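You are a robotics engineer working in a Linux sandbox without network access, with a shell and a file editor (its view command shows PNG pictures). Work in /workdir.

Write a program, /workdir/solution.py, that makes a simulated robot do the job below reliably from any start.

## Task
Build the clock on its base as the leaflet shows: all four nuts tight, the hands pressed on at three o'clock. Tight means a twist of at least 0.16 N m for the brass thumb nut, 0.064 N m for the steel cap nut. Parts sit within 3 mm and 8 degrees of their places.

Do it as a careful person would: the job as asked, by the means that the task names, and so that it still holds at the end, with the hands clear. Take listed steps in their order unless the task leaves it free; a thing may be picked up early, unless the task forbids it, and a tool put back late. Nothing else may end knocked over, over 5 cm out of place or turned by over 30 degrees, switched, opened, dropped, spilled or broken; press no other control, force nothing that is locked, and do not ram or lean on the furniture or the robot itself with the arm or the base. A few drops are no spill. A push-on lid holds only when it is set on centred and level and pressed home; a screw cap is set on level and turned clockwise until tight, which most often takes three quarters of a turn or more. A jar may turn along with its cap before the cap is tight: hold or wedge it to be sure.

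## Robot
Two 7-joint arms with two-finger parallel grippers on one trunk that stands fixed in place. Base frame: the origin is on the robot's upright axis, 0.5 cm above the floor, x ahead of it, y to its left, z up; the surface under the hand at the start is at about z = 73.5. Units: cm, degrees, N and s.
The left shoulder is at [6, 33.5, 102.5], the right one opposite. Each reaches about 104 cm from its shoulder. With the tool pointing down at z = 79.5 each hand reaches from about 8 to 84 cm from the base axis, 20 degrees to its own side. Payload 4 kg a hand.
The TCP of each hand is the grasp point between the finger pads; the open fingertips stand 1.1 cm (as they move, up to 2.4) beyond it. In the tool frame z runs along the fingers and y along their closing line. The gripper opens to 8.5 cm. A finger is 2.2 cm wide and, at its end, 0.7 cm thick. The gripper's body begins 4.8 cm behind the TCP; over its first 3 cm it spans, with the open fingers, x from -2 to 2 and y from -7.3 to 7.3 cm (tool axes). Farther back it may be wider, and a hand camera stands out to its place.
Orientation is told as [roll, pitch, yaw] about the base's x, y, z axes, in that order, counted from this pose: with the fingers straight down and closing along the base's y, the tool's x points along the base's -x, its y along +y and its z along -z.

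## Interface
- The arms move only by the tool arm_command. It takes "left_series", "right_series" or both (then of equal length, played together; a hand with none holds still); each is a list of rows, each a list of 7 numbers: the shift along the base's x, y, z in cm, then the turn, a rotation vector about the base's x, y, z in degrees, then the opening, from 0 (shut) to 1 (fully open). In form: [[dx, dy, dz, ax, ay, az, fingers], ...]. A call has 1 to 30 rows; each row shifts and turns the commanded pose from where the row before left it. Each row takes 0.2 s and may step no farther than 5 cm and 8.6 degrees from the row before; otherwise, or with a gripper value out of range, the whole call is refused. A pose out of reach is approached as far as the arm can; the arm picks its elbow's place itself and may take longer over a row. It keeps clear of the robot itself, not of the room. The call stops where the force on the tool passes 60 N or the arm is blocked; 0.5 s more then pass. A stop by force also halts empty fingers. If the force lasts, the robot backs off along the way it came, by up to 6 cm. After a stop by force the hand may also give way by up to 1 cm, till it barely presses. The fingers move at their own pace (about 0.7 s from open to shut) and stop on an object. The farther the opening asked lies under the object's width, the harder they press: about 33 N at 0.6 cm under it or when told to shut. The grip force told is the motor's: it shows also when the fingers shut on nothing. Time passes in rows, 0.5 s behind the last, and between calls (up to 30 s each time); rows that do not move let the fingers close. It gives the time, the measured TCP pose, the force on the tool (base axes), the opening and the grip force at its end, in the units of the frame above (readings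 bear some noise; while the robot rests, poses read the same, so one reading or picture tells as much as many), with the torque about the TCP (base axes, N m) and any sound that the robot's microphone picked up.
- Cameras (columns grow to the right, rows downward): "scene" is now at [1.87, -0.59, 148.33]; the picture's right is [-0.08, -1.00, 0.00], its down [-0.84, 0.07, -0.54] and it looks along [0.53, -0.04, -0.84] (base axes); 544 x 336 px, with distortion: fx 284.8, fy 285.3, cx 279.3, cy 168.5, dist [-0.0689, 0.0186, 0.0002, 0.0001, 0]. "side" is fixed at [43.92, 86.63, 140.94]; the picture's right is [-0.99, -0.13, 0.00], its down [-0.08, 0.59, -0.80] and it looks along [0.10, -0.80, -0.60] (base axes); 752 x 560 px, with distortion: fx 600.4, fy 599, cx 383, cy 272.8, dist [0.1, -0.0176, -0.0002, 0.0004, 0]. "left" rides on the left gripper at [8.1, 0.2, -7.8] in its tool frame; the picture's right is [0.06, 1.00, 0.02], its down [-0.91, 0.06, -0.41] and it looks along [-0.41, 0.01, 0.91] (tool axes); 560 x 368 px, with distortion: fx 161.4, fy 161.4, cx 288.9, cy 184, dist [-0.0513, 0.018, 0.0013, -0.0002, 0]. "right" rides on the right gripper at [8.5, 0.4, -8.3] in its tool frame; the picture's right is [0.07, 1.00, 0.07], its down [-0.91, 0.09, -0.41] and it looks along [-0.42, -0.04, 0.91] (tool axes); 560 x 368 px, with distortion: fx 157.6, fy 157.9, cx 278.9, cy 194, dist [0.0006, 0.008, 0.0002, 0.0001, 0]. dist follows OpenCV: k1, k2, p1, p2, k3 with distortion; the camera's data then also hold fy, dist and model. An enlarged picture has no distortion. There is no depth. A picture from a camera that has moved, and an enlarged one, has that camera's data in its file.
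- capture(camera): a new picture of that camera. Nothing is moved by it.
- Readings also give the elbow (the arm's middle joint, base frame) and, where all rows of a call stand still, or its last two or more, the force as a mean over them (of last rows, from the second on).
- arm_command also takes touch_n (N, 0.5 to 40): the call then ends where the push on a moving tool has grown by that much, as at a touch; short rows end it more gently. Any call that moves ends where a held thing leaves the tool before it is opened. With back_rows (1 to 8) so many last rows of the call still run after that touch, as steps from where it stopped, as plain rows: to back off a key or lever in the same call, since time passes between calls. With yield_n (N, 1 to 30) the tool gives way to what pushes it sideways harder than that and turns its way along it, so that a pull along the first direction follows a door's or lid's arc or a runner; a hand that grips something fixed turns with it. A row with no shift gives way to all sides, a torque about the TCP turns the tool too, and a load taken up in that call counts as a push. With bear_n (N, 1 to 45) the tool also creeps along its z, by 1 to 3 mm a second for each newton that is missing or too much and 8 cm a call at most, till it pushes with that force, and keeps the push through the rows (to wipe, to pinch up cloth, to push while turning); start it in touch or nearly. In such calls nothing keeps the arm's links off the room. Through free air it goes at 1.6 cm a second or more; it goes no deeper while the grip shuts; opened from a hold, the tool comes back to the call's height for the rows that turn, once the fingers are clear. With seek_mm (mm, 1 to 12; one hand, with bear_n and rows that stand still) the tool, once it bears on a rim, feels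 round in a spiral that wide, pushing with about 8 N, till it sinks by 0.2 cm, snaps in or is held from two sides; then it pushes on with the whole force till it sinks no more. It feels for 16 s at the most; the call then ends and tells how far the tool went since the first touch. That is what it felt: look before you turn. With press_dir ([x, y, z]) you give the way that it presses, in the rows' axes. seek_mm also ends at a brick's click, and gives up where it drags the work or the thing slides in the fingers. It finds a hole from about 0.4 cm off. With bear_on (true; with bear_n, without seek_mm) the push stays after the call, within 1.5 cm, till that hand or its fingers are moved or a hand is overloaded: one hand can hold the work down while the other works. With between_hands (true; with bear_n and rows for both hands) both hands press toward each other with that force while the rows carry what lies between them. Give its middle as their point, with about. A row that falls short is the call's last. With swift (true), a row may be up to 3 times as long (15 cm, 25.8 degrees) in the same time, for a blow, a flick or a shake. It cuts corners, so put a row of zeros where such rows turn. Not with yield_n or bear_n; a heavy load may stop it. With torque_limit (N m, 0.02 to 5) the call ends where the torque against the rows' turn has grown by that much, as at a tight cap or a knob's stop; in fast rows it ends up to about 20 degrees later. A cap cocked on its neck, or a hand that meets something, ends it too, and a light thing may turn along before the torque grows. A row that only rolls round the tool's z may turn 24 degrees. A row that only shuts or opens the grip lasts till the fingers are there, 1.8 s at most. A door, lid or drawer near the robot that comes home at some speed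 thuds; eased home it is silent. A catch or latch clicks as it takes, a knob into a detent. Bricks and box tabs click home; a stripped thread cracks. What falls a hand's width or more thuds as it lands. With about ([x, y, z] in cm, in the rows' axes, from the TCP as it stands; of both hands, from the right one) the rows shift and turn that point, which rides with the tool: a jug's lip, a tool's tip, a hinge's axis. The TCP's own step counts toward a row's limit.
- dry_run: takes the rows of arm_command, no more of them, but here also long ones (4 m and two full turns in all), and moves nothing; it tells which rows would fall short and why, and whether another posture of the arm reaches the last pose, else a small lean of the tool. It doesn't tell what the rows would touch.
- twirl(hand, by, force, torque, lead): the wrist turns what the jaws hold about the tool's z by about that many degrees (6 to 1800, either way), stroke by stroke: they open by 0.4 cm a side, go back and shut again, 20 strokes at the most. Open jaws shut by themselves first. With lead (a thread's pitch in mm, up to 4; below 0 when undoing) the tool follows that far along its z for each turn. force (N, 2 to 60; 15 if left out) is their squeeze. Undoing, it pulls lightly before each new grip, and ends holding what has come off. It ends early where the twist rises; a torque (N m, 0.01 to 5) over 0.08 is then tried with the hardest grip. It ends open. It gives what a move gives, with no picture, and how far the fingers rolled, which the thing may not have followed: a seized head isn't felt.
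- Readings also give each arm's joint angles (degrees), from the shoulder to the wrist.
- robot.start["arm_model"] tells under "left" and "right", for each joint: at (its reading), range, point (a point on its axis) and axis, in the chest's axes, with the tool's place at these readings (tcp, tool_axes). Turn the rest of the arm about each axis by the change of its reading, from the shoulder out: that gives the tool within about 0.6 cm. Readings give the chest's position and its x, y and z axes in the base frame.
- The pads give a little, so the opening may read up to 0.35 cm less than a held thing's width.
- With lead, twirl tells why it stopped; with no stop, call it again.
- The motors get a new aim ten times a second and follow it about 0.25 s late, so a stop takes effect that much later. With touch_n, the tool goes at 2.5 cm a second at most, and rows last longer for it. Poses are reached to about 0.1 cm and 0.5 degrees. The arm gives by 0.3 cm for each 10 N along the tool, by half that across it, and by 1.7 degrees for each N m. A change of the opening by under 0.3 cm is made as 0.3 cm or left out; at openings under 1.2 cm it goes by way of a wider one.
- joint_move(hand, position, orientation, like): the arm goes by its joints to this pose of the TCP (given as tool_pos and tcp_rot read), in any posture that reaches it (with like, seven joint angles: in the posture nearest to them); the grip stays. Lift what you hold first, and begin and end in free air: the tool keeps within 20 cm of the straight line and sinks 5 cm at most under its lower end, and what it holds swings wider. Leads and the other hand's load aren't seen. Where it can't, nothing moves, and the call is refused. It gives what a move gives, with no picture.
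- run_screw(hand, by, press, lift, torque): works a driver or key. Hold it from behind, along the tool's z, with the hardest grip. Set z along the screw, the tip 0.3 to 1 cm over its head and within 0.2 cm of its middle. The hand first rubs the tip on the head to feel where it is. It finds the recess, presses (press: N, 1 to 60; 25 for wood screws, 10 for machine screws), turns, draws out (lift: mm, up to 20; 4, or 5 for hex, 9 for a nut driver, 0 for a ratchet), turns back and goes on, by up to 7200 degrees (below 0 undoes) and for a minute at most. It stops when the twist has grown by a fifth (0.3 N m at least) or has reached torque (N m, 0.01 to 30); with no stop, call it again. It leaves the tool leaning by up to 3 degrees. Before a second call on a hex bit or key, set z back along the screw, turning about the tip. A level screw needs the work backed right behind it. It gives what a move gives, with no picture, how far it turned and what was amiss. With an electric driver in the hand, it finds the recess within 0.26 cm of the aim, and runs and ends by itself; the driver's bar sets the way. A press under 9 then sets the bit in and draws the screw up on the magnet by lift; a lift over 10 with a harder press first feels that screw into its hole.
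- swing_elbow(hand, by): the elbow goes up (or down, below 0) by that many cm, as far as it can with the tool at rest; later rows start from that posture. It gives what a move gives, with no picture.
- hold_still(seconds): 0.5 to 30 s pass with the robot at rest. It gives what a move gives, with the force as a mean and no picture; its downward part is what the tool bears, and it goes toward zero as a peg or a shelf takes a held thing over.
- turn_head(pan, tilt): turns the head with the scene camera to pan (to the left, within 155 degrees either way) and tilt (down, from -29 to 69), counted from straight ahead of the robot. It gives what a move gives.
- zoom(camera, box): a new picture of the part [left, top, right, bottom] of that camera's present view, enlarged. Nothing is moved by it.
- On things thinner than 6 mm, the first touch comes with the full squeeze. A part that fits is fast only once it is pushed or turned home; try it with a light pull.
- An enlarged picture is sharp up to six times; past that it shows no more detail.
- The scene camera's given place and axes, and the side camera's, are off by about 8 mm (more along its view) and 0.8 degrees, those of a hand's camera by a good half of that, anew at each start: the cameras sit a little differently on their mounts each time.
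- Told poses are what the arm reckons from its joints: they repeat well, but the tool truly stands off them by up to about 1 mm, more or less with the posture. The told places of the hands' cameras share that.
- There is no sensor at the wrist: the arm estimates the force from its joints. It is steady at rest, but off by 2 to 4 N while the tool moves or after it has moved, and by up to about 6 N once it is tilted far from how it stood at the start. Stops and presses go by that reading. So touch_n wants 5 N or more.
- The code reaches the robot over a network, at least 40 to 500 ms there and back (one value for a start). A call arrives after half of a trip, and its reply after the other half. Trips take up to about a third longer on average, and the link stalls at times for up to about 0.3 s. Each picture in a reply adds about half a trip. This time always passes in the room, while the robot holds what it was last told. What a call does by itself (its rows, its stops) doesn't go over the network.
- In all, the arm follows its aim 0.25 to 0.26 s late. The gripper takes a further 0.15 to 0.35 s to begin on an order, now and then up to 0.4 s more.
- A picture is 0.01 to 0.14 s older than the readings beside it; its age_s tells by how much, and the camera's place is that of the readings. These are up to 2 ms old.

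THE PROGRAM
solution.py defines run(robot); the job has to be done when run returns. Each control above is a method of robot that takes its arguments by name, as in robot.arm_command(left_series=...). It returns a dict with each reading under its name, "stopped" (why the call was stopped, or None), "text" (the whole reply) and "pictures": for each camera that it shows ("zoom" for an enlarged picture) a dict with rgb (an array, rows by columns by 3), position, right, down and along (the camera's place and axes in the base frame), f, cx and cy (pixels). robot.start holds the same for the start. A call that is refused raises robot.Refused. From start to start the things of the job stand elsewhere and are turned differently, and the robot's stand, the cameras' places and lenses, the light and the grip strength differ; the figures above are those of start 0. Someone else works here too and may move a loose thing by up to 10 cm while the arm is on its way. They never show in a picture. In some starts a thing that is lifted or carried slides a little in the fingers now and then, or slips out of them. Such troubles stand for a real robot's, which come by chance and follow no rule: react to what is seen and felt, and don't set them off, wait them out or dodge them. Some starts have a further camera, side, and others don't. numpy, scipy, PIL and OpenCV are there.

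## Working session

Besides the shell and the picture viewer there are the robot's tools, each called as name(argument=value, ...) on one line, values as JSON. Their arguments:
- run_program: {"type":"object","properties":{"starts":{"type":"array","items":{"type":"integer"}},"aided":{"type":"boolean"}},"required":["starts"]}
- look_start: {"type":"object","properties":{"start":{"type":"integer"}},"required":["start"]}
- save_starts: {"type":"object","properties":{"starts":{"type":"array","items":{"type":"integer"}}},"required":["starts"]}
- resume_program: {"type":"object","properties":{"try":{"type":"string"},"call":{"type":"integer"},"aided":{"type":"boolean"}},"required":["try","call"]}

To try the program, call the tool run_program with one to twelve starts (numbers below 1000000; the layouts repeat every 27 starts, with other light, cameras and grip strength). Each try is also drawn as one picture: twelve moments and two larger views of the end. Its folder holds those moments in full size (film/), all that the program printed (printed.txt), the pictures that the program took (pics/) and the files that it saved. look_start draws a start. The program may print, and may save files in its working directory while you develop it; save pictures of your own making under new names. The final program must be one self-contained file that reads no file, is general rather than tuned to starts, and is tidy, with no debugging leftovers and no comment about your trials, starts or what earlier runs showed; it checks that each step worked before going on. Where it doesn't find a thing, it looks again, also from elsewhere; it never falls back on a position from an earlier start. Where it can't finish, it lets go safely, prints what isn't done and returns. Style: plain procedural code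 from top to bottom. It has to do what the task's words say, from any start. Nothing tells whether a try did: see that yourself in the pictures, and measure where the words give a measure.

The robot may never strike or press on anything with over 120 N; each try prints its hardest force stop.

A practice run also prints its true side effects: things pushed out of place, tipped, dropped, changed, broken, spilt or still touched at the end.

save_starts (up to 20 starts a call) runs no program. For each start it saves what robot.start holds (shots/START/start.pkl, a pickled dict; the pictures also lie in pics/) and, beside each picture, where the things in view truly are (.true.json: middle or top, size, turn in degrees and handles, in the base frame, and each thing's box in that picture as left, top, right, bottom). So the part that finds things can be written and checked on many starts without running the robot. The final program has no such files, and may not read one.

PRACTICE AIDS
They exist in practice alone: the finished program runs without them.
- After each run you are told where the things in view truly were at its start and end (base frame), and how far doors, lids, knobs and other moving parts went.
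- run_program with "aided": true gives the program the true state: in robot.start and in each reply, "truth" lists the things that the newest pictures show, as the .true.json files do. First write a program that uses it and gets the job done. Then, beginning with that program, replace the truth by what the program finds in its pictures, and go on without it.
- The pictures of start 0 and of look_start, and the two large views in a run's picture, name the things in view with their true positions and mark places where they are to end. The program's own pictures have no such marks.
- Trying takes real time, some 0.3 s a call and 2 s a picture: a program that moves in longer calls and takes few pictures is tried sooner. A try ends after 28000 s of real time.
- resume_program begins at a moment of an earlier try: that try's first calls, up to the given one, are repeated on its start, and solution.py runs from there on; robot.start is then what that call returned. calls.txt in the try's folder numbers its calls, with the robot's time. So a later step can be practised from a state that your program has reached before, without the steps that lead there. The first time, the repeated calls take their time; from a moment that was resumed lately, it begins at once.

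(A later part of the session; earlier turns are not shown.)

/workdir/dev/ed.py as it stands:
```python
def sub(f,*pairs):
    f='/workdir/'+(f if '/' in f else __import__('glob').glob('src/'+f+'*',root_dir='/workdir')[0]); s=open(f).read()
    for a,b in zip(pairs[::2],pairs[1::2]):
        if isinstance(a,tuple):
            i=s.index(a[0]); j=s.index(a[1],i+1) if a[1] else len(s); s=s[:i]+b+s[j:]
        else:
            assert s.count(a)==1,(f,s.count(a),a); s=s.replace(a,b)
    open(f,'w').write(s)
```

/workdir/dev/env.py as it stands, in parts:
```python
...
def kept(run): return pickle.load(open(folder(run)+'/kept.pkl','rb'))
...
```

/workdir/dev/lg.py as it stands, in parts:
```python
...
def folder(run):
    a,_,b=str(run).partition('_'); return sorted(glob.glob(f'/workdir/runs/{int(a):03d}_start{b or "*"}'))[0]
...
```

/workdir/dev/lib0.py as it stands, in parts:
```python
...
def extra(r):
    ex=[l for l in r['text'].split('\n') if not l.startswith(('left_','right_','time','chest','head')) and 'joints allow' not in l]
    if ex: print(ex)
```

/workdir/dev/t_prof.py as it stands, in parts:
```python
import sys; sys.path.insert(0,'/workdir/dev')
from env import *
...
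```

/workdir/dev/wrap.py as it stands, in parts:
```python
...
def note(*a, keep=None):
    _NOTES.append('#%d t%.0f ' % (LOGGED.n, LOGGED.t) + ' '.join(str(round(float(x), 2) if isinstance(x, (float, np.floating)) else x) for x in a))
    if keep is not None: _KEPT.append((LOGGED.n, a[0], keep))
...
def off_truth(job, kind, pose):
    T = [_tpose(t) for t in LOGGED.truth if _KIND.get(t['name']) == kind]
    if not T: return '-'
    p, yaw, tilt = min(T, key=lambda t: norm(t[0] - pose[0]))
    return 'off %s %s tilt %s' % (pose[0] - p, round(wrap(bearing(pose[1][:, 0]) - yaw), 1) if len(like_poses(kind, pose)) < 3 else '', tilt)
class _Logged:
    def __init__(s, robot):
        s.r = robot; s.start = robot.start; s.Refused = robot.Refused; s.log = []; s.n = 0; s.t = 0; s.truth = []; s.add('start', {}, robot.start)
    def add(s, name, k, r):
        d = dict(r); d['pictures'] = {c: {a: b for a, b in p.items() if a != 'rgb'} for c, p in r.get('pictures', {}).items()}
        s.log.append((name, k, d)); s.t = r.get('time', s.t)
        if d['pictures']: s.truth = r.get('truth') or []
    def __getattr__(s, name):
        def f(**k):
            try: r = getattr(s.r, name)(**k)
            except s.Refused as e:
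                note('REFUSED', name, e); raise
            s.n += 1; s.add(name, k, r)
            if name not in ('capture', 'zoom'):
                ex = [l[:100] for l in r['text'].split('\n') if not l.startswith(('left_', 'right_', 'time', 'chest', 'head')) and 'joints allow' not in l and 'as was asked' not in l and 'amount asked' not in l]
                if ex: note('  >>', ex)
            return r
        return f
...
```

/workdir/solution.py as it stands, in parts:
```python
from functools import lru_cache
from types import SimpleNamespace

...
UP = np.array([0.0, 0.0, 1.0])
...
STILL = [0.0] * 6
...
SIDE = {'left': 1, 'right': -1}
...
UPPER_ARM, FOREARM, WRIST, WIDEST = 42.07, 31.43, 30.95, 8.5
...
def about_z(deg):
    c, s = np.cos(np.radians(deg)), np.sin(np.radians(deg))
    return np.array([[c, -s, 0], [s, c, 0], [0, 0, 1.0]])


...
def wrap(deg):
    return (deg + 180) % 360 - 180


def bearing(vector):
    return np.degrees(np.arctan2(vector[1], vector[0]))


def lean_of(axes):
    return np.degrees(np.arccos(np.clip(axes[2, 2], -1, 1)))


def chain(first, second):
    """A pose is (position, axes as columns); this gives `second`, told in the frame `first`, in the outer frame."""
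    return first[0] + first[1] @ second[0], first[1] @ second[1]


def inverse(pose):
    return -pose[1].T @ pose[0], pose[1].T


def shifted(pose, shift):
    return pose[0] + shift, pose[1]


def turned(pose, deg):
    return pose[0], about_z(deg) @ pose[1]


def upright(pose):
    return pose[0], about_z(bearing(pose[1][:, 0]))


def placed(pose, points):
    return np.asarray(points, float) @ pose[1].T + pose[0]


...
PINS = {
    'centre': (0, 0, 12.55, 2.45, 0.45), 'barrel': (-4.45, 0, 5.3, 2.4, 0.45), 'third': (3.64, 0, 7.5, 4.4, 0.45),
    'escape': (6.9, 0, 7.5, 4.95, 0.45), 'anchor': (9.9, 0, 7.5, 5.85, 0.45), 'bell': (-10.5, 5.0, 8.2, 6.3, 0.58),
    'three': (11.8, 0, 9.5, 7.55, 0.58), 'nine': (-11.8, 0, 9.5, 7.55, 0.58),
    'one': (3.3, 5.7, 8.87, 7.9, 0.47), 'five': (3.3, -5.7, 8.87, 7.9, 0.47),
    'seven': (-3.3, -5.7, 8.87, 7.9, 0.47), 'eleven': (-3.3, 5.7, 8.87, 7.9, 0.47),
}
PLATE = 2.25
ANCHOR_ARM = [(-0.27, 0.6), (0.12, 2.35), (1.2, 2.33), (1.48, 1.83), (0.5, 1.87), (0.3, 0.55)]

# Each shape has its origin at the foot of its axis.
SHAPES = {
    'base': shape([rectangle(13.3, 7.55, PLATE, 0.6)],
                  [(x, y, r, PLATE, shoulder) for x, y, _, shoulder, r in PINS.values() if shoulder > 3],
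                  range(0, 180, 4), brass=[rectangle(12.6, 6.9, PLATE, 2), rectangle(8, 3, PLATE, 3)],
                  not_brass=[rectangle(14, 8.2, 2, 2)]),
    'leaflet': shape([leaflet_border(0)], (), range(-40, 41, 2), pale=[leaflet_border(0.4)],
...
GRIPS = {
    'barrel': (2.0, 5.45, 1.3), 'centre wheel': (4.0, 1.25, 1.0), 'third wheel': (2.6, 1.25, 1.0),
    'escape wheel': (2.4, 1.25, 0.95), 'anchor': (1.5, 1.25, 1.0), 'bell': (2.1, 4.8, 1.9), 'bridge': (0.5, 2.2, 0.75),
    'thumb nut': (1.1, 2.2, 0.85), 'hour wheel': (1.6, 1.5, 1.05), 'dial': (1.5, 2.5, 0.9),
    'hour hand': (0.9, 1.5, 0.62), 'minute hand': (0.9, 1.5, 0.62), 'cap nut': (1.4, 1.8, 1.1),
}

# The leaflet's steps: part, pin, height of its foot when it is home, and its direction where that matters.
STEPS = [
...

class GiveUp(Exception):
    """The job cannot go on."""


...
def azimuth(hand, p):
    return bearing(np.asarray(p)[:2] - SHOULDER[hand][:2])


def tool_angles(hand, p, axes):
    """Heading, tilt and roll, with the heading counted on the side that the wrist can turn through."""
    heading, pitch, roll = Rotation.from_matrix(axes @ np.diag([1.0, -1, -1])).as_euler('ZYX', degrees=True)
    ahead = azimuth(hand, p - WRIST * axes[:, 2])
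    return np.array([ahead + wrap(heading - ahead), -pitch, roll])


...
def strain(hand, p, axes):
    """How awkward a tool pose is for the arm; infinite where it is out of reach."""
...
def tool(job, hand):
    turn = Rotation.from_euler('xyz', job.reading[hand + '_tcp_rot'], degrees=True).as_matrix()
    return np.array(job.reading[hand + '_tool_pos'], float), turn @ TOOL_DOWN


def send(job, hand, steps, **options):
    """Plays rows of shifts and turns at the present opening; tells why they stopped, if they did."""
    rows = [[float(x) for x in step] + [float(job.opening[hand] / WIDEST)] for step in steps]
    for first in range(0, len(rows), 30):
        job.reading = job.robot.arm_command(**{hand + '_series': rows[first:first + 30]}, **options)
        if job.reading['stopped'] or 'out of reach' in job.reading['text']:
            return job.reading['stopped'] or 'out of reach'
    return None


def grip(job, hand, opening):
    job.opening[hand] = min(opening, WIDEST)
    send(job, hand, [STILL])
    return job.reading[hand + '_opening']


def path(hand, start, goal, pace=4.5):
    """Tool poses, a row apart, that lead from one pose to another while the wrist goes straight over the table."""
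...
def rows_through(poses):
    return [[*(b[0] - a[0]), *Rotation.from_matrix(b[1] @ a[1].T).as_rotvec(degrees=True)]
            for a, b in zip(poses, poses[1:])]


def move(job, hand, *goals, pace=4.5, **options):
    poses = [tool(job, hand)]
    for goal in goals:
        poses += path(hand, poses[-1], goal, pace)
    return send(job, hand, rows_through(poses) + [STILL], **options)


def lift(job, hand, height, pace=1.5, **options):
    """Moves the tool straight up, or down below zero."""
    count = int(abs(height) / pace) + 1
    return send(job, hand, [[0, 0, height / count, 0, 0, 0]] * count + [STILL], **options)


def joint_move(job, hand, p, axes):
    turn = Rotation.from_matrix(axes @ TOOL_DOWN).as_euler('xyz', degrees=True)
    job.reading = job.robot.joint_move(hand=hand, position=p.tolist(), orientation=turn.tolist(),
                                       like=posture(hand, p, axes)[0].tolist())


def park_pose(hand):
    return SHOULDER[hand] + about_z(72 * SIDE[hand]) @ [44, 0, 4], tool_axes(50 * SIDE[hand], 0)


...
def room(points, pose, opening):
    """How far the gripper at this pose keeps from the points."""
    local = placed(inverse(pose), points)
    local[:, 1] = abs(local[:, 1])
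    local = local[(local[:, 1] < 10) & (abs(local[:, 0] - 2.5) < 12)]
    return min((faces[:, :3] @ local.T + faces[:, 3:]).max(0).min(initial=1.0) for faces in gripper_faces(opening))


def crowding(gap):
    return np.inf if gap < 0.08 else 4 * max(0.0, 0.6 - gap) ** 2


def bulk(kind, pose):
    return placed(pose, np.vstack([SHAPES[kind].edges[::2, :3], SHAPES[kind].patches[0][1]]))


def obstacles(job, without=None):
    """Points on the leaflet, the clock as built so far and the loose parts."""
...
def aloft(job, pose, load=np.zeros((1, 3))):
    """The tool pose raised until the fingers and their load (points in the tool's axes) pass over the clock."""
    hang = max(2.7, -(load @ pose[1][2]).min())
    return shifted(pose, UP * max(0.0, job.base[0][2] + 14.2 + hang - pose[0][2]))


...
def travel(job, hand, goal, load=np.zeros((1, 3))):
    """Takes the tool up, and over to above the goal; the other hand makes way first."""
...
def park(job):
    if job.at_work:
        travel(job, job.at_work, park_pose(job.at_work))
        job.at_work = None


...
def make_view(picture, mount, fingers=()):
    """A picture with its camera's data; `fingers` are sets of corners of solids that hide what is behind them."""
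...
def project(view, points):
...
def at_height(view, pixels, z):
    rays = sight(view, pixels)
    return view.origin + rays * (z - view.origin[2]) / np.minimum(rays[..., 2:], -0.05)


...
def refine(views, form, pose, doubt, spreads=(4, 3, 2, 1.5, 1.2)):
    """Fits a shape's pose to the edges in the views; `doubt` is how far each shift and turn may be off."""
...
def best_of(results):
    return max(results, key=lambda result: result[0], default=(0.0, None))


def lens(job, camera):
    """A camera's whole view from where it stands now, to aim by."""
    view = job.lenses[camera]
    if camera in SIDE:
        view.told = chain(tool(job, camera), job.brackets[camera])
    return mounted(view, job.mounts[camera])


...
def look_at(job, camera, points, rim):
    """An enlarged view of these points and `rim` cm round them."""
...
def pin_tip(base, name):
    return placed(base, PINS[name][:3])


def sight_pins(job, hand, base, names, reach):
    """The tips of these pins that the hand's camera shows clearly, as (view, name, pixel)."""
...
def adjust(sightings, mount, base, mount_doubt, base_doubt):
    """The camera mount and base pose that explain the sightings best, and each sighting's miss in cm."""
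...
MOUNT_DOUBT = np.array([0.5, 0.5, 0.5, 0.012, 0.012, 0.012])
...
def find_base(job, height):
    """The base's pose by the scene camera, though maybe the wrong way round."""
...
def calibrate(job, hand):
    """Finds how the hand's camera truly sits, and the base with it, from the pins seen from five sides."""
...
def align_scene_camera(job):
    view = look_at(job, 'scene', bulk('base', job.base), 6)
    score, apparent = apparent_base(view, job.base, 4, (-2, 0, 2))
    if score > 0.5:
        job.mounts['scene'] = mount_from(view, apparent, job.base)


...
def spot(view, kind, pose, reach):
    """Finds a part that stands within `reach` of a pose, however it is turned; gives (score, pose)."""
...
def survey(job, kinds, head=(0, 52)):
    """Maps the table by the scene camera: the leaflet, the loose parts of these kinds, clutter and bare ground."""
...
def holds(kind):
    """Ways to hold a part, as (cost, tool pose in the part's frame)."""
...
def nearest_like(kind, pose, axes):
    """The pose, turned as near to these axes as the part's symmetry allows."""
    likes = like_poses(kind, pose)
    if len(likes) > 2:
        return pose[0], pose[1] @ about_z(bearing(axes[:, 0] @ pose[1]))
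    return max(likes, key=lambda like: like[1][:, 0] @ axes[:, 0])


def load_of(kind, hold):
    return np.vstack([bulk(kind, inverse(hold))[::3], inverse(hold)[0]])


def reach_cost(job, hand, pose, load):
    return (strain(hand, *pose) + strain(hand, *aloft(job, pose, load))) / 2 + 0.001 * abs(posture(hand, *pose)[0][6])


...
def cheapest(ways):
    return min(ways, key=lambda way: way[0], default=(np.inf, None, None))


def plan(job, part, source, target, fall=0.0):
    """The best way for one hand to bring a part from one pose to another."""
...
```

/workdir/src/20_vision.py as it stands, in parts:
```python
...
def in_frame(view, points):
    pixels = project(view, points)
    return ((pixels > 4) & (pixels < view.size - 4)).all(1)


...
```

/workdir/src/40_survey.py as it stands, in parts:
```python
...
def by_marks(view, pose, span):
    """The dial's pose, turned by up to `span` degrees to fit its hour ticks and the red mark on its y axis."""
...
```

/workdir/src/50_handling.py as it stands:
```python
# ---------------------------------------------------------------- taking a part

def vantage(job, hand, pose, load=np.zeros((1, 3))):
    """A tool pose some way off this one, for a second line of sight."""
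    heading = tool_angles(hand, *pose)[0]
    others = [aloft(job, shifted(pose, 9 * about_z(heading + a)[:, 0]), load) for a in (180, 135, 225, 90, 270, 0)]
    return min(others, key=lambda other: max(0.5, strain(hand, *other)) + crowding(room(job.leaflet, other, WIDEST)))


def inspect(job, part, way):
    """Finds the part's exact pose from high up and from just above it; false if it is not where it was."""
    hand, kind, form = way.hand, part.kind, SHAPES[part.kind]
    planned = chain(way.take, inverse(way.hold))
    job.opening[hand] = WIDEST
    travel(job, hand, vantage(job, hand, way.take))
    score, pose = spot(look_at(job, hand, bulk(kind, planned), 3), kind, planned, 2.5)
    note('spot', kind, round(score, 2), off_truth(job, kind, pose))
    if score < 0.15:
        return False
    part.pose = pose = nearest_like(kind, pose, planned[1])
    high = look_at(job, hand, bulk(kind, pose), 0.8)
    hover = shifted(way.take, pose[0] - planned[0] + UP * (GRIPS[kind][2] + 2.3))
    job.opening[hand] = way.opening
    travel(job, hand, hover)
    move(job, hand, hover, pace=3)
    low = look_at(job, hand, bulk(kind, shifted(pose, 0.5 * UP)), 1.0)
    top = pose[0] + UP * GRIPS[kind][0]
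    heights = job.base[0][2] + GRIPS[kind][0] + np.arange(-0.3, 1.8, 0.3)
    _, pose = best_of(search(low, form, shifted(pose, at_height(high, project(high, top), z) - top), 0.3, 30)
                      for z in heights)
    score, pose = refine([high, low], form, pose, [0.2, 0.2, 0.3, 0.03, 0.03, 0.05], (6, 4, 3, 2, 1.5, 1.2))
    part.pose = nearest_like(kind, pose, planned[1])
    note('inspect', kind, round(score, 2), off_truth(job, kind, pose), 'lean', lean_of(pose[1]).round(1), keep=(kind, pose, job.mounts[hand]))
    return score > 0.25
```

```bash
cd /workdir && python3 - <<'E'
import sys; sys.path.insert(0,'/workdir/dev')
from ed import sub
sub('10','''        if job.reading['stopped'] or''','''        job.heard += ''.join(row for row in job.reading['text'].splitlines() if row.startswith('heard'))
        if job.reading['stopped'] or''')
sub('07',("# The leaflet's steps","class GiveUp"),'''# The leaflet's steps: the part, its pin and direction, the height of its foot when it is home and when it meets
# the pin, and how far it may slide home by itself.
Step = namedtuple('Step', 'kind pin direction home entry fall')
STEPS = [
    Step('barrel', 'barrel', 0, 2.35, 5.3, 2.1), Step('centre wheel', 'centre', 0, 2.43, 12.55, 2.1),
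    Step('third wheel', 'third', 0, 4.43, 7.5, 2.1), Step('escape wheel', 'escape', 0, 4.95, 7.5, 1.4),
    Step('anchor', 'anchor', 180, 5.85, 7.5, 0.7), Step('bell', 'bell', 0, 4.4, 6.3, 1.4),
    Step('bridge', 'centre', 0, 7.57, 9.5, 0.7), Step('thumb nut', 'three', 0, 8.07, 9.5, 0),
    Step('thumb nut', 'nine', 0, 8.07, 9.5, 0), Step('thumb nut', 'bell', 0, 6.5, 8.2, 0),
    Step('hour wheel', 'centre', 0, 8.07, 12.55, 2.1), Step('dial', 'centre', 0, 7.9, 8.95, 0),
    Step('hour hand', 'centre', 0, 9.75, 12.55, 0), Step('minute hand', 'centre', 90, 10.65, 12.55, 0),
    Step('cap nut', 'centre', 0, 11.55, 12.55, 0),
]


''')
open('src/50_handling.py','w').write('''# ---------------------------------------------------------------- taking a part

def vantage(job, hand, pose, points, load=np.zeros((1, 3))):
    """A tool pose high up and some way off this one, for a second line of sight on the points."""
    heading = tool_angles(hand, *pose)[0]
    others = [aloft(job, shifted(pose, 9 * about_z(heading + a)[:, 0]), load) for a in (180, 135, 225, 90, 270, 0)]
    return min(others, key=lambda other: max(0.5, strain(hand, *other)) + crowding(room(job.leaflet, other, WIDEST))
               - 3 * in_frame(lens(job, hand, other), points).mean())


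def fit(views, kind, starts, doubt):
    """The best fit of a part to the views from several starting poses; a lean too small to trust is dropped."""
    score, pose = best_of(refine(views, SHAPES[kind], start, doubt, (6, 4, 3, 2, 1.5, 1.2)) for start in starts)
    if lean_of(pose[1]) < min(2.5, 4 / GRIPS[kind][0]):
        score, pose = refine(views, SHAPES[kind], upright(pose), [*doubt[:3], 1e-4, 1e-4, doubt[5]])
    return score, by_marks(views[-1], pose, 12) if kind == 'dial' else pose


def inspect(job, part, way):
    """Finds the part's exact pose from high up and from just above it; false if it is not where it was."""
    hand, kind = way.hand, part.kind
    height, _, depth = GRIPS[kind]
    planned = chain(way.take, inverse(way.hold))
    job.opening[hand] = WIDEST
    travel(job, hand, vantage(job, hand, way.take, bulk(kind, planned)))
    score, pose = spot(look_at(job, hand, bulk(kind, planned), 3), kind, planned, 2.5)
    note('spot', kind, score, off_truth(job, kind, pose))
    if score < 0.2:
        return False
    high = look_at(job, hand, bulk(kind, pose), 0.8)
    hover = shifted(way.take, pose[0] - planned[0] + UP * (depth + 2.3))
    job.opening[hand] = way.opening
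    travel(job, hand, hover)
    move(job, hand, hover, pace=3)
    low = look_at(job, hand, bulk(kind, shifted(pose, 0.5 * UP)), 1.0)
    top = pose[0] + UP * height
    starts = [shifted(pose, at_height(high, project(high, top), job.base[0][2] + height + rise) - top)
              for rise in np.arange(-0.2, 1.7, 0.2)]
    score, pose = fit([high, low], kind, starts, [0.2, 0.2, 0.3, 0.03, 0.03, 0.05])
    part.pose = nearest_like(kind, pose, planned[1])
    note('inspect', kind, score, off_truth(job, kind, pose), 'lean', lean_of(pose[1]), keep=(kind, pose, job.mounts[hand]))
    return score > 0.35 and part.pose[1][:, 0] @ planned[1][:, 0] > 0.97


def holding(job, hand, kind):
    return job.opening[hand] == 0 and abs(job.reading[hand + '_opening'] + 0.05 - GRIPS[kind][1]) < 0.35


def take(job, part, way):
    """Grips the part and lifts it; gives its pose in the tool's frame, or None if it did not come along."""
    hand = way.hand
    at = chain(part.pose, way.hold)
    move(job, hand, shifted(at, UP * (GRIPS[part.kind][2] + 0.6)))
    blocked = lift(job, hand, at[0][2] - tool(job, hand)[0][2], pace=0.4, touch_n=11)
    miss = (at[0] - tool(job, hand)[0]) @ at[1]
    if not blocked or norm(miss) < 0.2:
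        grip(job, hand, 0)
    lift(job, hand, 3, pace=0.75)
    note('take', part.kind, miss, job.reading[hand + '_opening'])
    return shifted(inverse(way.hold), miss * [1, 0, 1]) if holding(job, hand, part.kind) else None


def in_hand(job, hand, kind, held):
    """Looks at the part between the fingers; gives its pose in the tool's frame."""
    now = tool(job, hand)
    pose = chain(now, held)
    view = look_at(job, hand, bulk(kind, pose), 0.8)
    ahead = np.cross(UP, now[1][:, 1])
    score, seen = fit([view], kind, [shifted(pose, ahead * by) for by in np.arange(-0.6, 0.7, 0.15)],
                      [0.1, 0.1, 1e-3, 0.02, 0.02, 0.05])
    note('in hand', kind, score, (seen[0] - pose[0]) @ np.column_stack([ahead, now[1][:, 1], UP]), 'lean', lean_of(seen[1]), off_truth(job, kind, seen), job.reading[hand + '_opening'], keep=(kind, pose, job.mounts[hand], seen))
    return chain(inverse(now), nearest_like(kind, seen, pose[1])) if score > 0.3 else held


def let_go(job, hand, kind):
    grip(job, hand, GRIPS[kind][1] + 0.5)
    lift(job, hand, GRIPS[kind][2] + 2.5, pace=1.0)


# ---------------------------------------------------------------- setting a part on its pin

def seat_of(step):
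    return np.array([*PINS[step.pin][:2], step.home]), about_z(step.direction)


def locate_base(job, hand, goal, kind=None, held=None):
    """Finds the base anew from the pins near a tool pose, seen from two places; ends above that pose."""
    load = load_of(kind, inverse(held)) if held else np.zeros((1, 3))
    fitted = [name for name, _ in job.fitted]
    names = ['centre', 'three', 'nine', 'bell'] + ['barrel', 'third', 'escape', 'anchor'] * ('bridge' not in fitted)
    names += ['one', 'five', 'seven', 'eleven'] * ('dial' not in fitted)
    if kind not in ('bridge', 'dial'):
        names = sorted(names, key=lambda name: norm((pin_tip(job.base, name) - goal[0])[:2]))[:6]
    tips = np.array([pin_tip(job.base, name) for name in names])
    sightings = []
    for station in (vantage(job, hand, goal, tips, load), goal):
        travel(job, hand, station, load)
        wide = lens(job, hand)
        free = cdist(project(wide, tips), project(wide, placed(tool(job, hand), load))).min(1) > 12
        sightings += sight_pins(job, hand, job.base, [name for name, seen in zip(names, free) if seen], 0.6)
    if len(sightings) < 4:
        return False
    _, base, misses = adjust(sightings, job.mounts[hand], job.base, MOUNT_DOUBT / 1000, [0.5, 0.5, 0.1, 3])
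    note('locate', len(sightings), np.percentile(misses, [50, 75, 100]), base[0] - job.base[0], off_truth(job, 'base', base))
    if (misses < 0.1).sum() < max(4, 0.6 * len(misses)):
        return False
    job.base = base
    return True


def foot(job, hand, held):
    """Height of the held part's foot over the table."""
    return chain(tool(job, hand), held)[0][2] - job.base[0][2]


def settle(job, hand, held, target, lever=0.0):
    """Brings the held part right over a pose. The arm leaves out tiny steps, so each rides on a hop."""
    for tolerance in (0.025, 0.03, 0.035, 0.045, 0.055, 0.065):
        now = chain(tool(job, hand), held)
        turn = wrap(bearing(target[1][:, 0]) - bearing(now[1][:, 0])) * (lever > 0)
        if norm((target[0] - now[0])[:2]) + abs(np.radians(turn)) * lever / 2 < tolerance:
            break
        goal = chain((target[0] + 0.3 * UP, about_z(turn) @ now[1]), inverse(held))
        send(job, hand, np.round(rows_through([tool(job, hand), goal, shifted(goal, -0.3 * UP)]) + [STILL], 4))
    note('settle', tolerance, chain(tool(job, hand), held)[0] - target[0], turn)


def lower(job, hand, held, level, pace):
    """Lowers the held part until its foot is at a level or it rests on something; gives the foot's height."""
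    for _ in range(4):
        height = foot(job, hand, held)
        if not lift(job, hand, level - height, pace=pace, touch_n=8) or height - foot(job, hand, held) < 0.1:
            break
    return foot(job, hand, held)


def set_on(job, step, way, held):
    """Threads the held part on its pin and lowers it; gives its pose in the tool's frame, or None."""
    hand, kind = way.hand, step.kind
    target = nearest_like(kind, chain(job.base, seat_of(step)), chain(way.put, held)[1])
    gates = [PINS['centre'][2]] * (kind == 'bridge') + [step.entry]
    held = in_hand(job, hand, kind, held)
    move(job, hand, aloft(job, chain(target, inverse(held)), load_of(kind, inverse(held))))
    for gate in gates:
        above = shifted(target, UP * (gate + 0.3 - step.home))
        for attempt in range(4):
            move(job, hand, chain(above, inverse(held)), pace=1.5)
            if not holding(job, hand, kind):
                return None
            held = in_hand(job, hand, kind, held)
            settle(job, hand, held, above, {'bridge': 11.8, 'dial': 6.6}.get(kind, 0))
            height = lower(job, hand, held, gate - 0.55, 0.15)
            note('gate', attempt, height - gate, job.reading[hand + '_force'])
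            if height > gate - 0.3 and attempt:
                send(job, hand, [STILL] * 3, bear_n=8, seek_mm=3.5, press_dir=[0, 0, -1])
                height = foot(job, hand, held)
                note('seek', height - gate, job.reading[hand + '_force'])
            if height < gate - 0.3:
                break
            lift(job, hand, 0.4)
        else:
            return None
    height = lower(job, hand, held, step.home + way.drop - 0.1 * (not way.drop), 0.4)
    note('lowered', height - step.home, way.drop, job.reading[hand + '_force'], job.reading[hand + '_opening'])
    return held


def press_home(job, hand, step, held):
    """Presses a clock hand down, harder each time, until it snaps on."""
    for force in (10, 16, 24, 34, 46):
        if 'snap' not in job.heard:
            lift(job, hand, -0.4 - 0.04 * force, pace=0.15, touch_n=min(force, 40))
            note('press', force, foot(job, hand, held) - step.home, job.heard)


def height_on_pin(job, hand, step):
    """How far above its home the part is seen to sit on its pin; infinite if it is not there or points amiss."""
    kind = step.kind
    seat = chain(job.base, seat_of(step))
    points = bulk(kind, shifted(seat, 0.3 * UP))
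    views = [look_at(job, hand, points, 1)]
    job.opening[hand] = GRIPS[kind][1] + 0.5
    move(job, hand, aloft(job, tool(job, hand)))
    job.opening[hand] = WIDEST
    travel(job, hand, vantage(job, hand, tool(job, hand), points))
    views.append(look_at(job, hand, points, 1))
    score, pose = fit(views, kind, [shifted(seat, UP * rise) for rise in np.arange(0, 2.5, 0.2)],
                      [0.05, 0.05, 0.2, 0.01, 0.01, 0.05])
    shift, turn = chain(inverse(seat), nearest_like(kind, pose, seat[1]))
    note('seated', kind, score, shift, bearing(turn[:, 0]), 'true', off_truth(job, kind, seat), keep=(kind, seat, job.mounts[hand], pose))
    return shift[2] if score > 0.25 and norm(shift[:2]) < 0.35 and abs(bearing(turn[:, 0])) < 6 else np.inf


''')
open('src/60_nuts.py','w').write('''# ---------------------------------------------------------------- nuts

def plan_strokes(job, step):
    """The hand, the hold, and the nut's direction at the start of a stroke with the stroke's length."""
    around, seat = obstacles(job), chain(job.base, seat_of(step))
    ways = []
    for (cost, hold), hand in product(holds(step.kind), SIDE):
        ahead = azimuth(hand, seat[0])
        poses = [chain((seat[0], about_z(ahead + turn)), hold) for turn in range(150, -151, -10)]
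        costs = np.array([reach_cost(job, hand, pose, load_of(step.kind, hold))
                          + crowding(room(around, pose, GRIPS[step.kind][1] + 0.8)) for pose in poses])
        ways += [(cost + costs[first:last + 1].max() + 40 / (last - first) + 0.2 * (hand != job.at_work),
                  (hand, hold, ahead + 150 - 10 * first, 10 * (last - first)))
                 for first in range(31) for last in range(first + 4, min(31, first + 25))]
    if cheapest(ways)[0] == np.inf:
        raise GiveUp(f'there is no room to turn the {step.kind}')
    return cheapest(ways)[1]


def swing(job, hand, held, deg, rise, **options):
    """Turns the tool about the nut's axis."""
    now = tool(job, hand)
    if abs(held[0][0]) < 0.01 and now[1][2, 2] < -0.999:
        count = int(abs(deg) / 20.1) + 1
        return send(job, hand, [[0, 0, rise / count, 0, 0, deg / count]] * count, **options)
    count = int(abs(deg) / 8.4) + 1
    nut = chain(now, held)
    poses = [chain(shifted(turned(nut, deg * part), UP * rise * part), held) for part in np.linspace(0, 1, count + 1)]
    return send(job, hand, rows_through(poses), **options)


def tighten(job, step):
    """Turns the nut clockwise, stroke by stroke, until the twist stops it again and again."""
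    hand, hold, first, length = plan_strokes(job, step)
    note('strokes', hand, tool_angles(hand, *hold)[1], inverse(hold)[0], first, length)
    held, wide = inverse(hold), GRIPS[step.kind][1] + 0.8
    job.opening[hand] = wide
    locate_base(job, hand, chain((chain(job.base, seat_of(step))[0], about_z(first)), hold))
    home = chain(job.base, seat_of(step))[0], about_z(first)
    rise, stops = step.entry - 0.82 - step.home, []
    move(job, hand, chain(shifted(home, UP * (rise + 1.5)), hold))
    while sum(stops[-4:]) < 3 and rise > -0.4:
        nut = shifted(home, UP * max(rise, 0))
        move(job, hand, chain(nut, hold), pace=0.8)
        settle(job, hand, held, nut)
        grip(job, hand, 0)
        if not holding(job, hand, step.kind):
            break
        before = tool_angles(hand, *tool(job, hand))[0]
        stop = swing(job, hand, held, -length, -PITCH * length / 360 * (rise > 0), torque_limit=TWIST[step.kind])
        done = before - tool_angles(hand, *tool(job, hand))[0]
        stops.append('torque' in (stop or ''))
        rise -= PITCH * done / 360
        note('stroke', round(done), stops[-1], rise, job.reading[hand + '_force'], job.reading[hand + '_moment'], job.reading[hand + '_opening'])
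        grip(job, hand, wide)
        swing(job, hand, held, done, 0)
    let_go(job, hand, step.kind)
    return height_on_pin(job, hand, step) < 0.2 and sum(stops[-4:]) >= 3


''')
sub('07',"PLATE = 2.25\n","PLATE = 2.25\nPITCH = 0.1\nTWIST = {'thumb nut': 0.24, 'cap nut': 0.14}\n")
sub('00',"from functools import lru_cache\n","from collections import namedtuple\nfrom functools import lru_cache\nfrom itertools import product\n")
open('src/90_run.py','w').write('''# ---------------------------------------------------------------- the job

def relay(job, part, target, fall):
    """The way to a bare place from which the part can be taken to its target."""
    middle = np.array([48.0, 0.0, job.base[0][2]])
    others = obstacles(job, part)[:, :2]
    places = sorted(job.bare[cdist(job.bare[:, :2], others).min(1) > 5], key=lambda place: norm(place - middle))
    for batch in np.array_split(places[:120:4], 10):
        ways = []
        for pose in product(batch, map(about_z, range(0, 360, 45))):
            if cdist(bulk(part.kind, pose)[:, :2], job.bare[:, :2]).min(1).max() < 3:
                there = plan(job, part, part.pose, pose)
                ways.append((there.cost + plan(job, part, pose, target, fall).cost, there))
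        if cheapest(ways)[0] < np.inf:
            return cheapest(ways)[1]
    raise GiveUp(f'the {part.kind} is out of reach')


def set_down(job, part, way, held):
    travel(job, way.hand, way.put, load_of(part.kind, way.hold))
    move(job, way.hand, shifted(way.put, 1.2 * UP), pace=3)
    lower(job, way.hand, held, -0.1, 0.3)
    part.pose = upright(chain(tool(job, way.hand), held))
    let_go(job, way.hand, part.kind)


def bring(job, step):
    """One attempt to fetch a part and set it on its pin."""
    target = chain(job.base, seat_of(step))
    plans = [(plan(job, part, part.pose, target, step.fall), part) for part in job.loose if part.kind == step.kind]
    if not plans:
        return 'lost'
    way, part = min(plans, key=lambda pair: pair[0].cost)
    direct = way.cost < np.inf
    way = way if direct else relay(job, part, target, step.fall)
    note('==', step.kind, step.pin, 'direct' if direct else 'RELAY', way.hand, way.cost, tool_angles(way.hand, *way.take), tool_angles(way.hand, *way.put)[0], way.opening, way.drop)
    held = inspect(job, part, way) and take(job, part, way)
    if not held:
        return 'lost'
    if not direct:
        set_down(job, part, way, held)
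        return 'relayed'
    locate_base(job, way.hand, way.put, step.kind, held)
    job.heard = ''
    held = holding(job, way.hand, step.kind) and set_on(job, step, way, held)
    if not held:
        if holding(job, way.hand, step.kind):
            raise GiveUp('no way in')
        return 'lost'
    if step.kind.endswith('hand'):
        press_home(job, way.hand, step, held)
    let_go(job, way.hand, step.kind)
    job.loose = [other for other in job.loose if other is not part]
    height_on_pin(job, way.hand, step)
    return 'done'


def prepare(robot):
    job = SimpleNamespace(robot=robot, reading=robot.start, opening=dict.fromkeys(SIDE, WIDEST), at_work=None,
                          mounts={camera: np.zeros(6) for camera in (*SIDE, 'scene')}, ways_round=(0, 180),
                          leaflet=np.zeros((0, 3)), fitted=[], loose=[], heard='')
    job.lenses = {hand: make_view(robot.start['pictures'][hand], np.zeros(6)) for hand in SIDE}
    job.brackets = {hand: chain(inverse(tool(job, hand)), job.lenses[hand].told) for hand in SIDE}
    return job


def get_bearings(job):
    for hand in SIDE:
        joint_move(job, hand, *park_pose(hand))
    job.base = find_base(job, 73.5)
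    survey(job, [])
    for hand in SIDE:
        calibrate(job, hand)
    park(job)
    align_scene_camera(job)
    survey(job, [step.kind for step in STEPS])


def build(job):
    for step in STEPS[len(job.fitted):]:
        note('state', len(job.fitted), keep=snapshot(job))
        for _ in range(5):
            outcome = bring(job, step)
            if outcome == 'done':
                break
            if outcome == 'lost':
                note('LOST', step.kind)
                survey(job, [later.kind for later in STEPS[len(job.fitted):]])
        else:
            raise GiveUp(f'the {step.kind} could not be set on its pin')
        if step.kind in TWIST:
            note('TIGHT', tighten(job, step))
        job.fitted.append((step.kind, seat_of(step)))
    park(job)


def run(robot):
    job = prepare(robot)
    get_bearings(job)
    build(job)
''')
sub('dev/wrap.py',"class _Logged:",'''def snapshot(job):
    d = {k: v for k, v in vars(job).items() if k not in ('robot', 'reading', 'lenses')}
    d['reading'] = {k: v for k, v in job.reading.items() if k not in ('pictures', 'truth')}
    d['lenses'] = {c: SimpleNamespace(**{k: x for k, x in vars(v).items() if k not in ('rgb', 'clear', 'gx', 'gy', 'layers')}) for c, v in job.lenses.items()}
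    return _pk.dumps(d)
class _Logged:''')
E
cat > dev/mk.sh <<'E'
#!/bin/bash
# mk.sh            -> dev solution;  mk.sh RUN STEP [extra.py] -> resume version (prints the call number)
cd /workdir
if [ -z "$1" ]; then cat src/*.py dev/wrap.py > solution.py; else
python3 - "$1" "$2" "$3" <<'P'
import sys; sys.path.insert(0,'/workdir/dev')
from lg import *
import zlib,base64
K=[k for k in pickle.load(open(folder(sys.argv[1])+'/kept.pkl','rb')) if k[1]=='state' and len(pickle.loads(k[2])['fitted'])==int(sys.argv[2].split(':')[0])]
n,_,blob=K[int((sys.argv[2]+':0').split(':')[1])]
s=''.join(open(f).read() for f in sorted(glob.glob('src/*.py')))+(open(sys.argv[3]).read() if sys.argv[3] else '')
s+=f'''
def run(robot):
    import pickle,zlib,base64
    job=SimpleNamespace(**pickle.loads(zlib.decompress(base64.b64decode({base64.b64encode(zlib.compress(blob))!r}))),robot=robot)
    build(job)
'''+open('dev/wrap.py').read()
open('solution.py','w').write(s); print('resume',os.path.basename(folder(sys.argv[1])),'call',n)
P
fi
python3 -c "import solution"
E
chmod +x dev/mk.sh; dev/mk.sh; head -5 runs/013_start56/calls.txt | cut -c1-150; tail -2 runs/013_start56/calls.txt | cut -c1-150
```

```text
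1 6.8 s joint_move
2 13.6 s joint_move
3 14.8 s turn_head
4 14.9 s capture
5 18.1 s zoom
208 252.9 s arm_command
209 253.0 s zoom
```

run_program(starts=[54,55,56,58,59,62], aided=true)

```text
start 54: the program ran to its end; ended at 36 s after 29 calls; force stops 0; side effects: none; picture: runs/014_start54/film.png
truly, at the start (base frame, cm): clock base middle [52.3, -4.9, 79.8], turned 92.0 degrees; spring barrel middle [47.5, 21.1, 74.5], turned -146.0 degrees; centre wheel middle [62.6, 44.2, 75.5], turned 162.0 degrees; copper third wheel middle [74.1, 34.2, 74.8], turned 156.0 degrees; steel escape wheel middle [40.1, 20.3, 74.7], turned 160.0 degrees; black anchor middle [35.0, 13.1, 74.2], turned 121.0 degrees; brass bridge middle [37.7, -13.6, 74.9], turned 102.0 degrees; clock bell middle [44.5, 42.0, 74.5], turned -99.0 degrees; small hour wheel middle [28.2, -22.8, 74.3], turned -80.0 degrees; dial ring middle [61.9, -35.7, 74.2], turned -105.0 degrees; brass thumb nut middle [44.5, -23.4, 74.0], turned -113.0 degrees; brass thumb nut middle [51.8, -28.8, 74.0], turned -22.0 degrees; brass thumb nut middle [43.0, -38.5, 74.0], turned -46.0 degrees; short hour hand middle [66.0, -51.1, 73.9], turned -35.0 degrees; long minute hand middle [33.9, -40.2, 73.9], turned 64.0 degrees; steel cap nut middle [42.8, 29.6, 74.2], turned 51.0 degrees
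truly, at the end (base frame, cm): clock base middle [52.3, -4.9, 79.8], turned 92.0 degrees; spring barrel middle [47.5, 21.1, 74.5], turned -146.0 degrees; centre wheel middle [62.6, 44.2, 75.5], turned 162.0 degrees; copper third wheel middle [74.1, 34.2, 74.8], turned 156.0 degrees; steel escape wheel middle [40.1, 20.3, 74.7], turned 160.0 degrees; black anchor middle [35.0, 13.1, 74.2], turned 121.0 degrees; brass bridge middle [37.7, -13.6, 74.9], turned 102.0 degrees; clock bell middle [44.5, 42.0, 74.5], turned -99.0 degrees; small hour wheel middle [28.2, -22.8, 74.3], turned -80.0 degrees; dial ring middle [61.9, -35.7, 74.2], turned -105.0 degrees; brass thumb nut middle [44.5, -23.4, 74.0], turned -113.0 degrees; brass thumb nut middle [51.8, -28.8, 74.0], turned -22.0 degrees; brass thumb nut middle [43.0, -38.5, 74.0], turned -46.0 degrees; short hour hand middle [66.0, -51.1, 73.9], turned -35.0 degrees; long minute hand middle [33.9, -40.2, 73.9], turned 64.0 degrees; steel cap nut middle [42.8, 29.6, 74.2], turned 51.0 degrees

start 55: the program ran to its end; ended at 42 s after 31 calls; force stops 0; side effects: none; picture: runs/014_start55/film.png
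truly, at the start (base frame, cm): clock base middle [67.3, 13.9, 79.3], turned -73.0 degrees; spring barrel middle [46.7, 35.1, 74.0], turned -20.0 degrees; centre wheel middle [62.4, 53.8, 76.0], turned -122.0 degrees; copper third wheel middle [45.1, 13.5, 74.3], turned 112.0 degrees; steel escape wheel middle [54.5, 51.0, 74.2], turned 1.0 degrees; black anchor middle [84.6, 20.7, 73.8], turned 101.0 degrees; brass bridge middle [52.0, 9.2, 74.5], turned -73.0 degrees; clock bell middle [57.8, -21.6, 74.1], turned 19.0 degrees; small hour wheel middle [46.3, 2.0, 73.8], turned 26.0 degrees; dial ring middle [75.9, -18.3, 73.8], turned -68.0 degrees; brass thumb nut middle [75.6, 50.6, 73.6], turned -56.0 degrees; brass thumb nut middle [51.0, -20.5, 73.6], turned -109.0 degrees; brass thumb nut middle [62.2, -28.9, 73.6], turned -129.0 degrees; short hour hand middle [55.9, -28.3, 73.5], turned 113.0 degrees; long minute hand middle [89.6, -27.6, 73.5], turned -114.0 degrees; steel cap nut middle [45.6, 42.8, 73.7], turned -105.0 degrees
truly, at the end (base frame, cm): clock base middle [67.3, 13.9, 79.3], turned -73.0 degrees; spring barrel middle [46.7, 35.1, 74.0], turned -20.0 degrees; centre wheel middle [62.4, 53.8, 76.0], turned -122.0 degrees; copper third wheel middle [45.1, 13.5, 74.3], turned 112.0 degrees; steel escape wheel middle [54.5, 51.0, 74.2], turned 1.0 degrees; black anchor middle [84.6, 20.7, 73.8], turned 101.0 degrees; brass bridge middle [52.0, 9.2, 74.5], turned -73.0 degrees; clock bell middle [57.8, -21.6, 74.1], turned 19.0 degrees; small hour wheel middle [46.3, 2.0, 73.8], turned 26.0 degrees; dial ring middle [75.9, -18.3, 73.8], turned -68.0 degrees; brass thumb nut middle [75.6, 50.6, 73.6], turned -56.0 degrees; brass thumb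 nut middle [51.0, -20.5, 73.6], turned -109.0 degrees; brass thumb nut middle [62.2, -28.9, 73.6], turned -129.0 degrees; short hour hand middle [55.9, -28.3, 73.5], turned 113.0 degrees; long minute hand middle [89.6, -27.6, 73.5], turned -114.0 degrees; steel cap nut middle [45.6, 42.8, 73.7], turned -105.0 degrees

start 56: the program ran to its end; ended at 1589 s after 1185 calls; force stops 0; side effects: none; picture: runs/014_start56/film.png
truly, at the start (base frame, cm): clock base middle [73.5, -14.8, 79.5], turned -86.0 degrees; spring barrel middle [59.7, 24.1, 74.2], turned 56.0 degrees; centre wheel middle [78.8, 10.2, 76.2], turned 23.0 degrees; copper third wheel middle [90.0, 22.4, 74.5], turned -35.0 degrees; steel escape wheel middle [77.8, 21.6, 75.4], turned 6.0 degrees; black anchor middle [60.5, -27.3, 74.0], turned -47.0 degrees; brass bridge middle [54.4, -11.5, 74.7], turned 71.0 degrees; clock bell middle [57.7, 8.8, 74.3], turned 88.0 degrees; small hour wheel middle [69.5, 10.3, 74.0], turned -32.0 degrees; dial ring middle [76.4, -40.3, 74.0], turned -95.0 degrees; brass thumb nut middle [60.8, -41.6, 73.8], turned -59.0 degrees; brass thumb nut middle [67.3, 39.2, 73.8], turned 104.0 degrees; brass thumb nut middle [52.4, -30.8, 73.8], turned 47.0 degrees; short hour hand middle [58.0, -52.9, 73.7], turned 17.0 degrees; long minute hand middle [77.0, -51.6, 73.7], turned -85.0 degrees; steel cap nut middle [53.6, -34.5, 73.9], turned 127.0 degrees
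truly, at the end (base frame, cm): clock base middle [73.5, -14.8, 79.5], turned -86.0 degrees; spring barrel middle [73.2, -10.4, 76.6], turned -71.0 degrees; centre wheel middle [73.5, -14.8, 77.6], turned 15.0 degrees; copper third wheel middle [73.7, -18.4, 78.9], turned -52.0 degrees; steel escape wheel middle [73.9, -21.6, 79.4], turned -44.0 degrees; black anchor middle [74.2, -24.2, 79.8], turned -95.0 degrees; brass bridge middle [73.5, -14.8, 81.1], turned 94.0 degrees; clock bell middle [77.8, -4.0, 78.8], turned 81.0 degrees; small hour wheel middle [73.5, -14.8, 82.1], turned -64.0 degrees; dial ring middle [73.5, -14.8, 81.8], turned -86.0 degrees; brass thumb nut middle [72.6, -3.0, 81.9], turned 30.0 degrees; brass thumb nut middle [77.7, -4.0, 80.4], turned 93.0 degrees; brass thumb nut middle [74.3, -26.6, 81.9], turned -45.0 degrees; short hour hand middle [73.6, -16.9, 83.4], turned -87.0 degrees; long minute hand middle [76.7, -14.6, 84.3], turned -86.0 degrees; steel cap nut middle [73.5, -14.8, 85.9], turned -20.0 degrees

start 58: the program ran to its end; ended at 43 s after 28 calls; force stops 0; side effects: none; picture: runs/014_start58/film.png
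truly, at the start (base frame, cm): clock base middle [65.3, 19.1, 80.3], turned -78.0 degrees; spring barrel middle [54.4, 41.9, 75.1], turned -163.0 degrees; centre wheel middle [75.1, 54.2, 76.1], turned 98.0 degrees; copper third wheel middle [45.4, 45.3, 75.4], turned -114.0 degrees; steel escape wheel middle [76.8, 38.9, 75.3], turned 171.0 degrees; black anchor middle [57.6, -0.2, 74.8], turned 77.0 degrees; brass bridge middle [52.0, 19.7, 75.5], turned -83.0 degrees; clock bell middle [51.1, -7.6, 75.1], turned -153.0 degrees; small hour wheel middle [44.1, 22.4, 74.9], turned 128.0 degrees; dial ring middle [77.2, -6.0, 74.8], turned 17.0 degrees; brass thumb nut middle [47.6, 8.1, 74.6], turned -19.0 degrees; brass thumb nut middle [39.8, 53.4, 74.6], turned -71.0 degrees; brass thumb nut middle [56.9, -6.6, 74.6], turned 138.0 degrees; short hour hand middle [57.1, -13.8, 74.5], turned -4.0 degrees; long minute hand middle [62.9, -22.6, 74.5], turned -25.0 degrees; steel cap nut middle [55.1, 58.9, 74.8], turned -47.0 degrees
truly, at the end (base frame, cm): clock base middle [65.3, 19.1, 80.3], turned -78.0 degrees; spring barrel middle [54.4, 41.9, 75.1], turned -163.0 degrees; centre wheel middle [75.1, 54.2, 76.1], turned 98.0 degrees; copper third wheel middle [45.4, 45.3, 75.4], turned -114.0 degrees; steel escape wheel middle [76.8, 38.9, 75.3], turned 171.0 degrees; black anchor middle [57.6, -0.2, 74.8], turned 77.0 degrees; brass bridge middle [52.0, 19.7, 75.5], turned -83.0 degrees; clock bell middle [51.1, -7.6, 75.1], turned -153.0 degrees; small hour wheel middle [44.1, 22.4, 74.9], turned 128.0 degrees; dial ring middle [77.2, -6.0, 74.8], turned 17.0 degrees; brass thumb nut middle [47.6, 8.1, 74.6], turned -19.0 degrees; brass thumb nut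 middle [39.8, 53.4, 74.6], turned -71.0 degrees; brass thumb nut middle [56.9, -6.6, 74.6], turned 138.0 degrees; short hour hand middle [57.1, -13.8, 74.5], turned -4.0 degrees; long minute hand middle [62.9, -22.6, 74.5], turned -25.0 degrees; steel cap nut middle [55.1, 58.9, 74.8], turned -47.0 degrees

start 59: the program ran to its end; ended at 2362 s after 1575 calls; force stops 0; side effects: none; picture: runs/014_start59/film.png
truly, at the start (base frame, cm): clock base middle [78.2, -9.7, 79.6], turned -112.0 degrees; spring barrel middle [61.7, 20.0, 74.3], turned -16.0 degrees; centre wheel middle [87.8, 18.7, 75.3], turned 13.0 degrees; copper third wheel middle [66.3, 31.5, 74.6], turned 170.0 degrees; steel escape wheel middle [58.1, 28.5, 74.5], turned -75.0 degrees; black anchor middle [54.0, -37.7, 74.1], turned 95.0 degrees; brass bridge middle [53.7, -8.9, 74.8], turned 81.0 degrees; clock bell middle [71.3, 19.1, 74.4], turned 69.0 degrees; small hour wheel middle [75.1, 36.6, 74.1], turned 176.0 degrees; dial ring middle [73.4, -36.2, 74.1], turned -85.0 degrees; brass thumb nut middle [55.2, -26.7, 73.9], turned -35.0 degrees; brass thumb nut middle [49.8, -28.1, 73.9], turned 106.0 degrees; brass thumb nut middle [60.5, -46.6, 73.9], turned -30.0 degrees; short hour hand middle [61.6, -38.2, 73.8], turned 84.0 degrees; long minute hand middle [46.1, -49.0, 73.8], turned 67.0 degrees; steel cap nut middle [55.1, 7.9, 74.0], turned -86.0 degrees
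truly, at the end (base frame, cm): clock base middle [78.2, -9.5, 79.6], turned -111.0 degrees; spring barrel middle [79.8, -5.3, 76.7], turned 11.0 degrees; centre wheel middle [78.2, -9.4, 77.7], turned 1.0 degrees; copper third wheel middle [76.9, -12.8, 79.0], turned 121.0 degrees; steel escape wheel middle [75.7, -15.9, 79.5], turned -78.0 degrees; black anchor middle [74.7, -18.2, 79.9], turned -106.0 degrees; brass bridge middle [78.2, -9.4, 81.2], turned 68.0 degrees; clock bell middle [86.7, -1.6, 78.9], turned 97.0 degrees; small hour wheel middle [78.2, -9.5, 82.2], turned 114.0 degrees; dial ring middle [78.2, -9.5, 81.9], turned -111.0 degrees; brass thumb nut middle [73.9, -20.4, 82.0], turned -47.0 degrees; brass thumb nut middle [82.5, 1.5, 82.0], turned 151.0 degrees; brass thumb nut middle [86.7, -1.5, 80.5], turned 56.0 degrees; short hour hand middle [77.5, -11.4, 83.5], turned -111.0 degrees; long minute hand middle [81.0, -11.0, 84.4], turned -119.0 degrees; steel cap nut middle [78.2, -9.5, 85.6], turned -21.0 degrees

start 62: the program ran to its end; ended at 1454 s after 1011 calls; force stops 0; side effects: none; picture: runs/014_start62/film.png
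truly, at the start (base frame, cm): clock base middle [66.2, -2.3, 80.0], turned -68.0 degrees; spring barrel middle [47.3, -35.4, 74.7], turned 17.0 degrees; centre wheel middle [51.3, 36.5, 75.7], turned -140.0 degrees; copper third wheel middle [77.3, 40.0, 75.0], turned 69.0 degrees; steel escape wheel middle [67.6, 43.1, 74.9], turned 31.0 degrees; black anchor middle [56.8, -30.6, 74.5], turned 42.0 degrees; brass bridge middle [46.5, -0.9, 75.2], turned 98.0 degrees; clock bell middle [55.3, 20.2, 74.8], turned 167.0 degrees; small hour wheel middle [45.3, 26.1, 74.5], turned -178.0 degrees; dial ring middle [85.4, -25.9, 74.5], turned 11.0 degrees; brass thumb nut middle [52.0, -21.6, 74.3], turned -70.0 degrees; brass thumb nut middle [62.4, -22.9, 74.3], turned -78.0 degrees; brass thumb nut middle [60.6, 36.8, 74.3], turned 84.0 degrees; short hour hand middle [53.6, -47.1, 74.2], turned 98.0 degrees; long minute hand middle [70.0, -48.5, 74.2], turned 47.0 degrees; steel cap nut middle [78.3, 11.7, 74.4], turned 101.0 degrees
truly, at the end (base frame, cm): clock base middle [66.2, -2.3, 80.0], turned -68.0 degrees; spring barrel middle [64.5, 1.8, 77.1], turned 79.0 degrees; centre wheel middle [66.2, -2.3, 78.1], turned -124.0 degrees; copper third wheel middle [67.6, -5.7, 79.4], turned -9.0 degrees; steel escape wheel middle [68.8, -8.7, 79.9], turned -15.0 degrees; black anchor middle [69.7, -11.1, 80.3], turned -64.0 degrees; brass bridge middle [66.3, -2.4, 81.6], turned 112.0 degrees; clock bell middle [66.9, 9.3, 79.3], turned 158.0 degrees; small hour wheel middle [66.2, -2.3, 82.6], turned 161.0 degrees; dial ring middle [66.2, -2.3, 82.3], turned -68.0 degrees; brass thumb nut middle [66.9, 9.3, 80.9], turned -49.0 degrees; brass thumb nut middle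 [70.6, -13.3, 82.4], turned -78.0 degrees; brass thumb nut middle [61.8, 8.6, 82.4], turned 58.0 degrees; short hour hand middle [66.9, -4.3, 83.9], turned -72.0 degrees; long minute hand middle [69.2, -1.1, 84.8], turned -68.0 degrees; steel cap nut middle [66.2, -2.3, 86.4], turned 166.0 degrees
```

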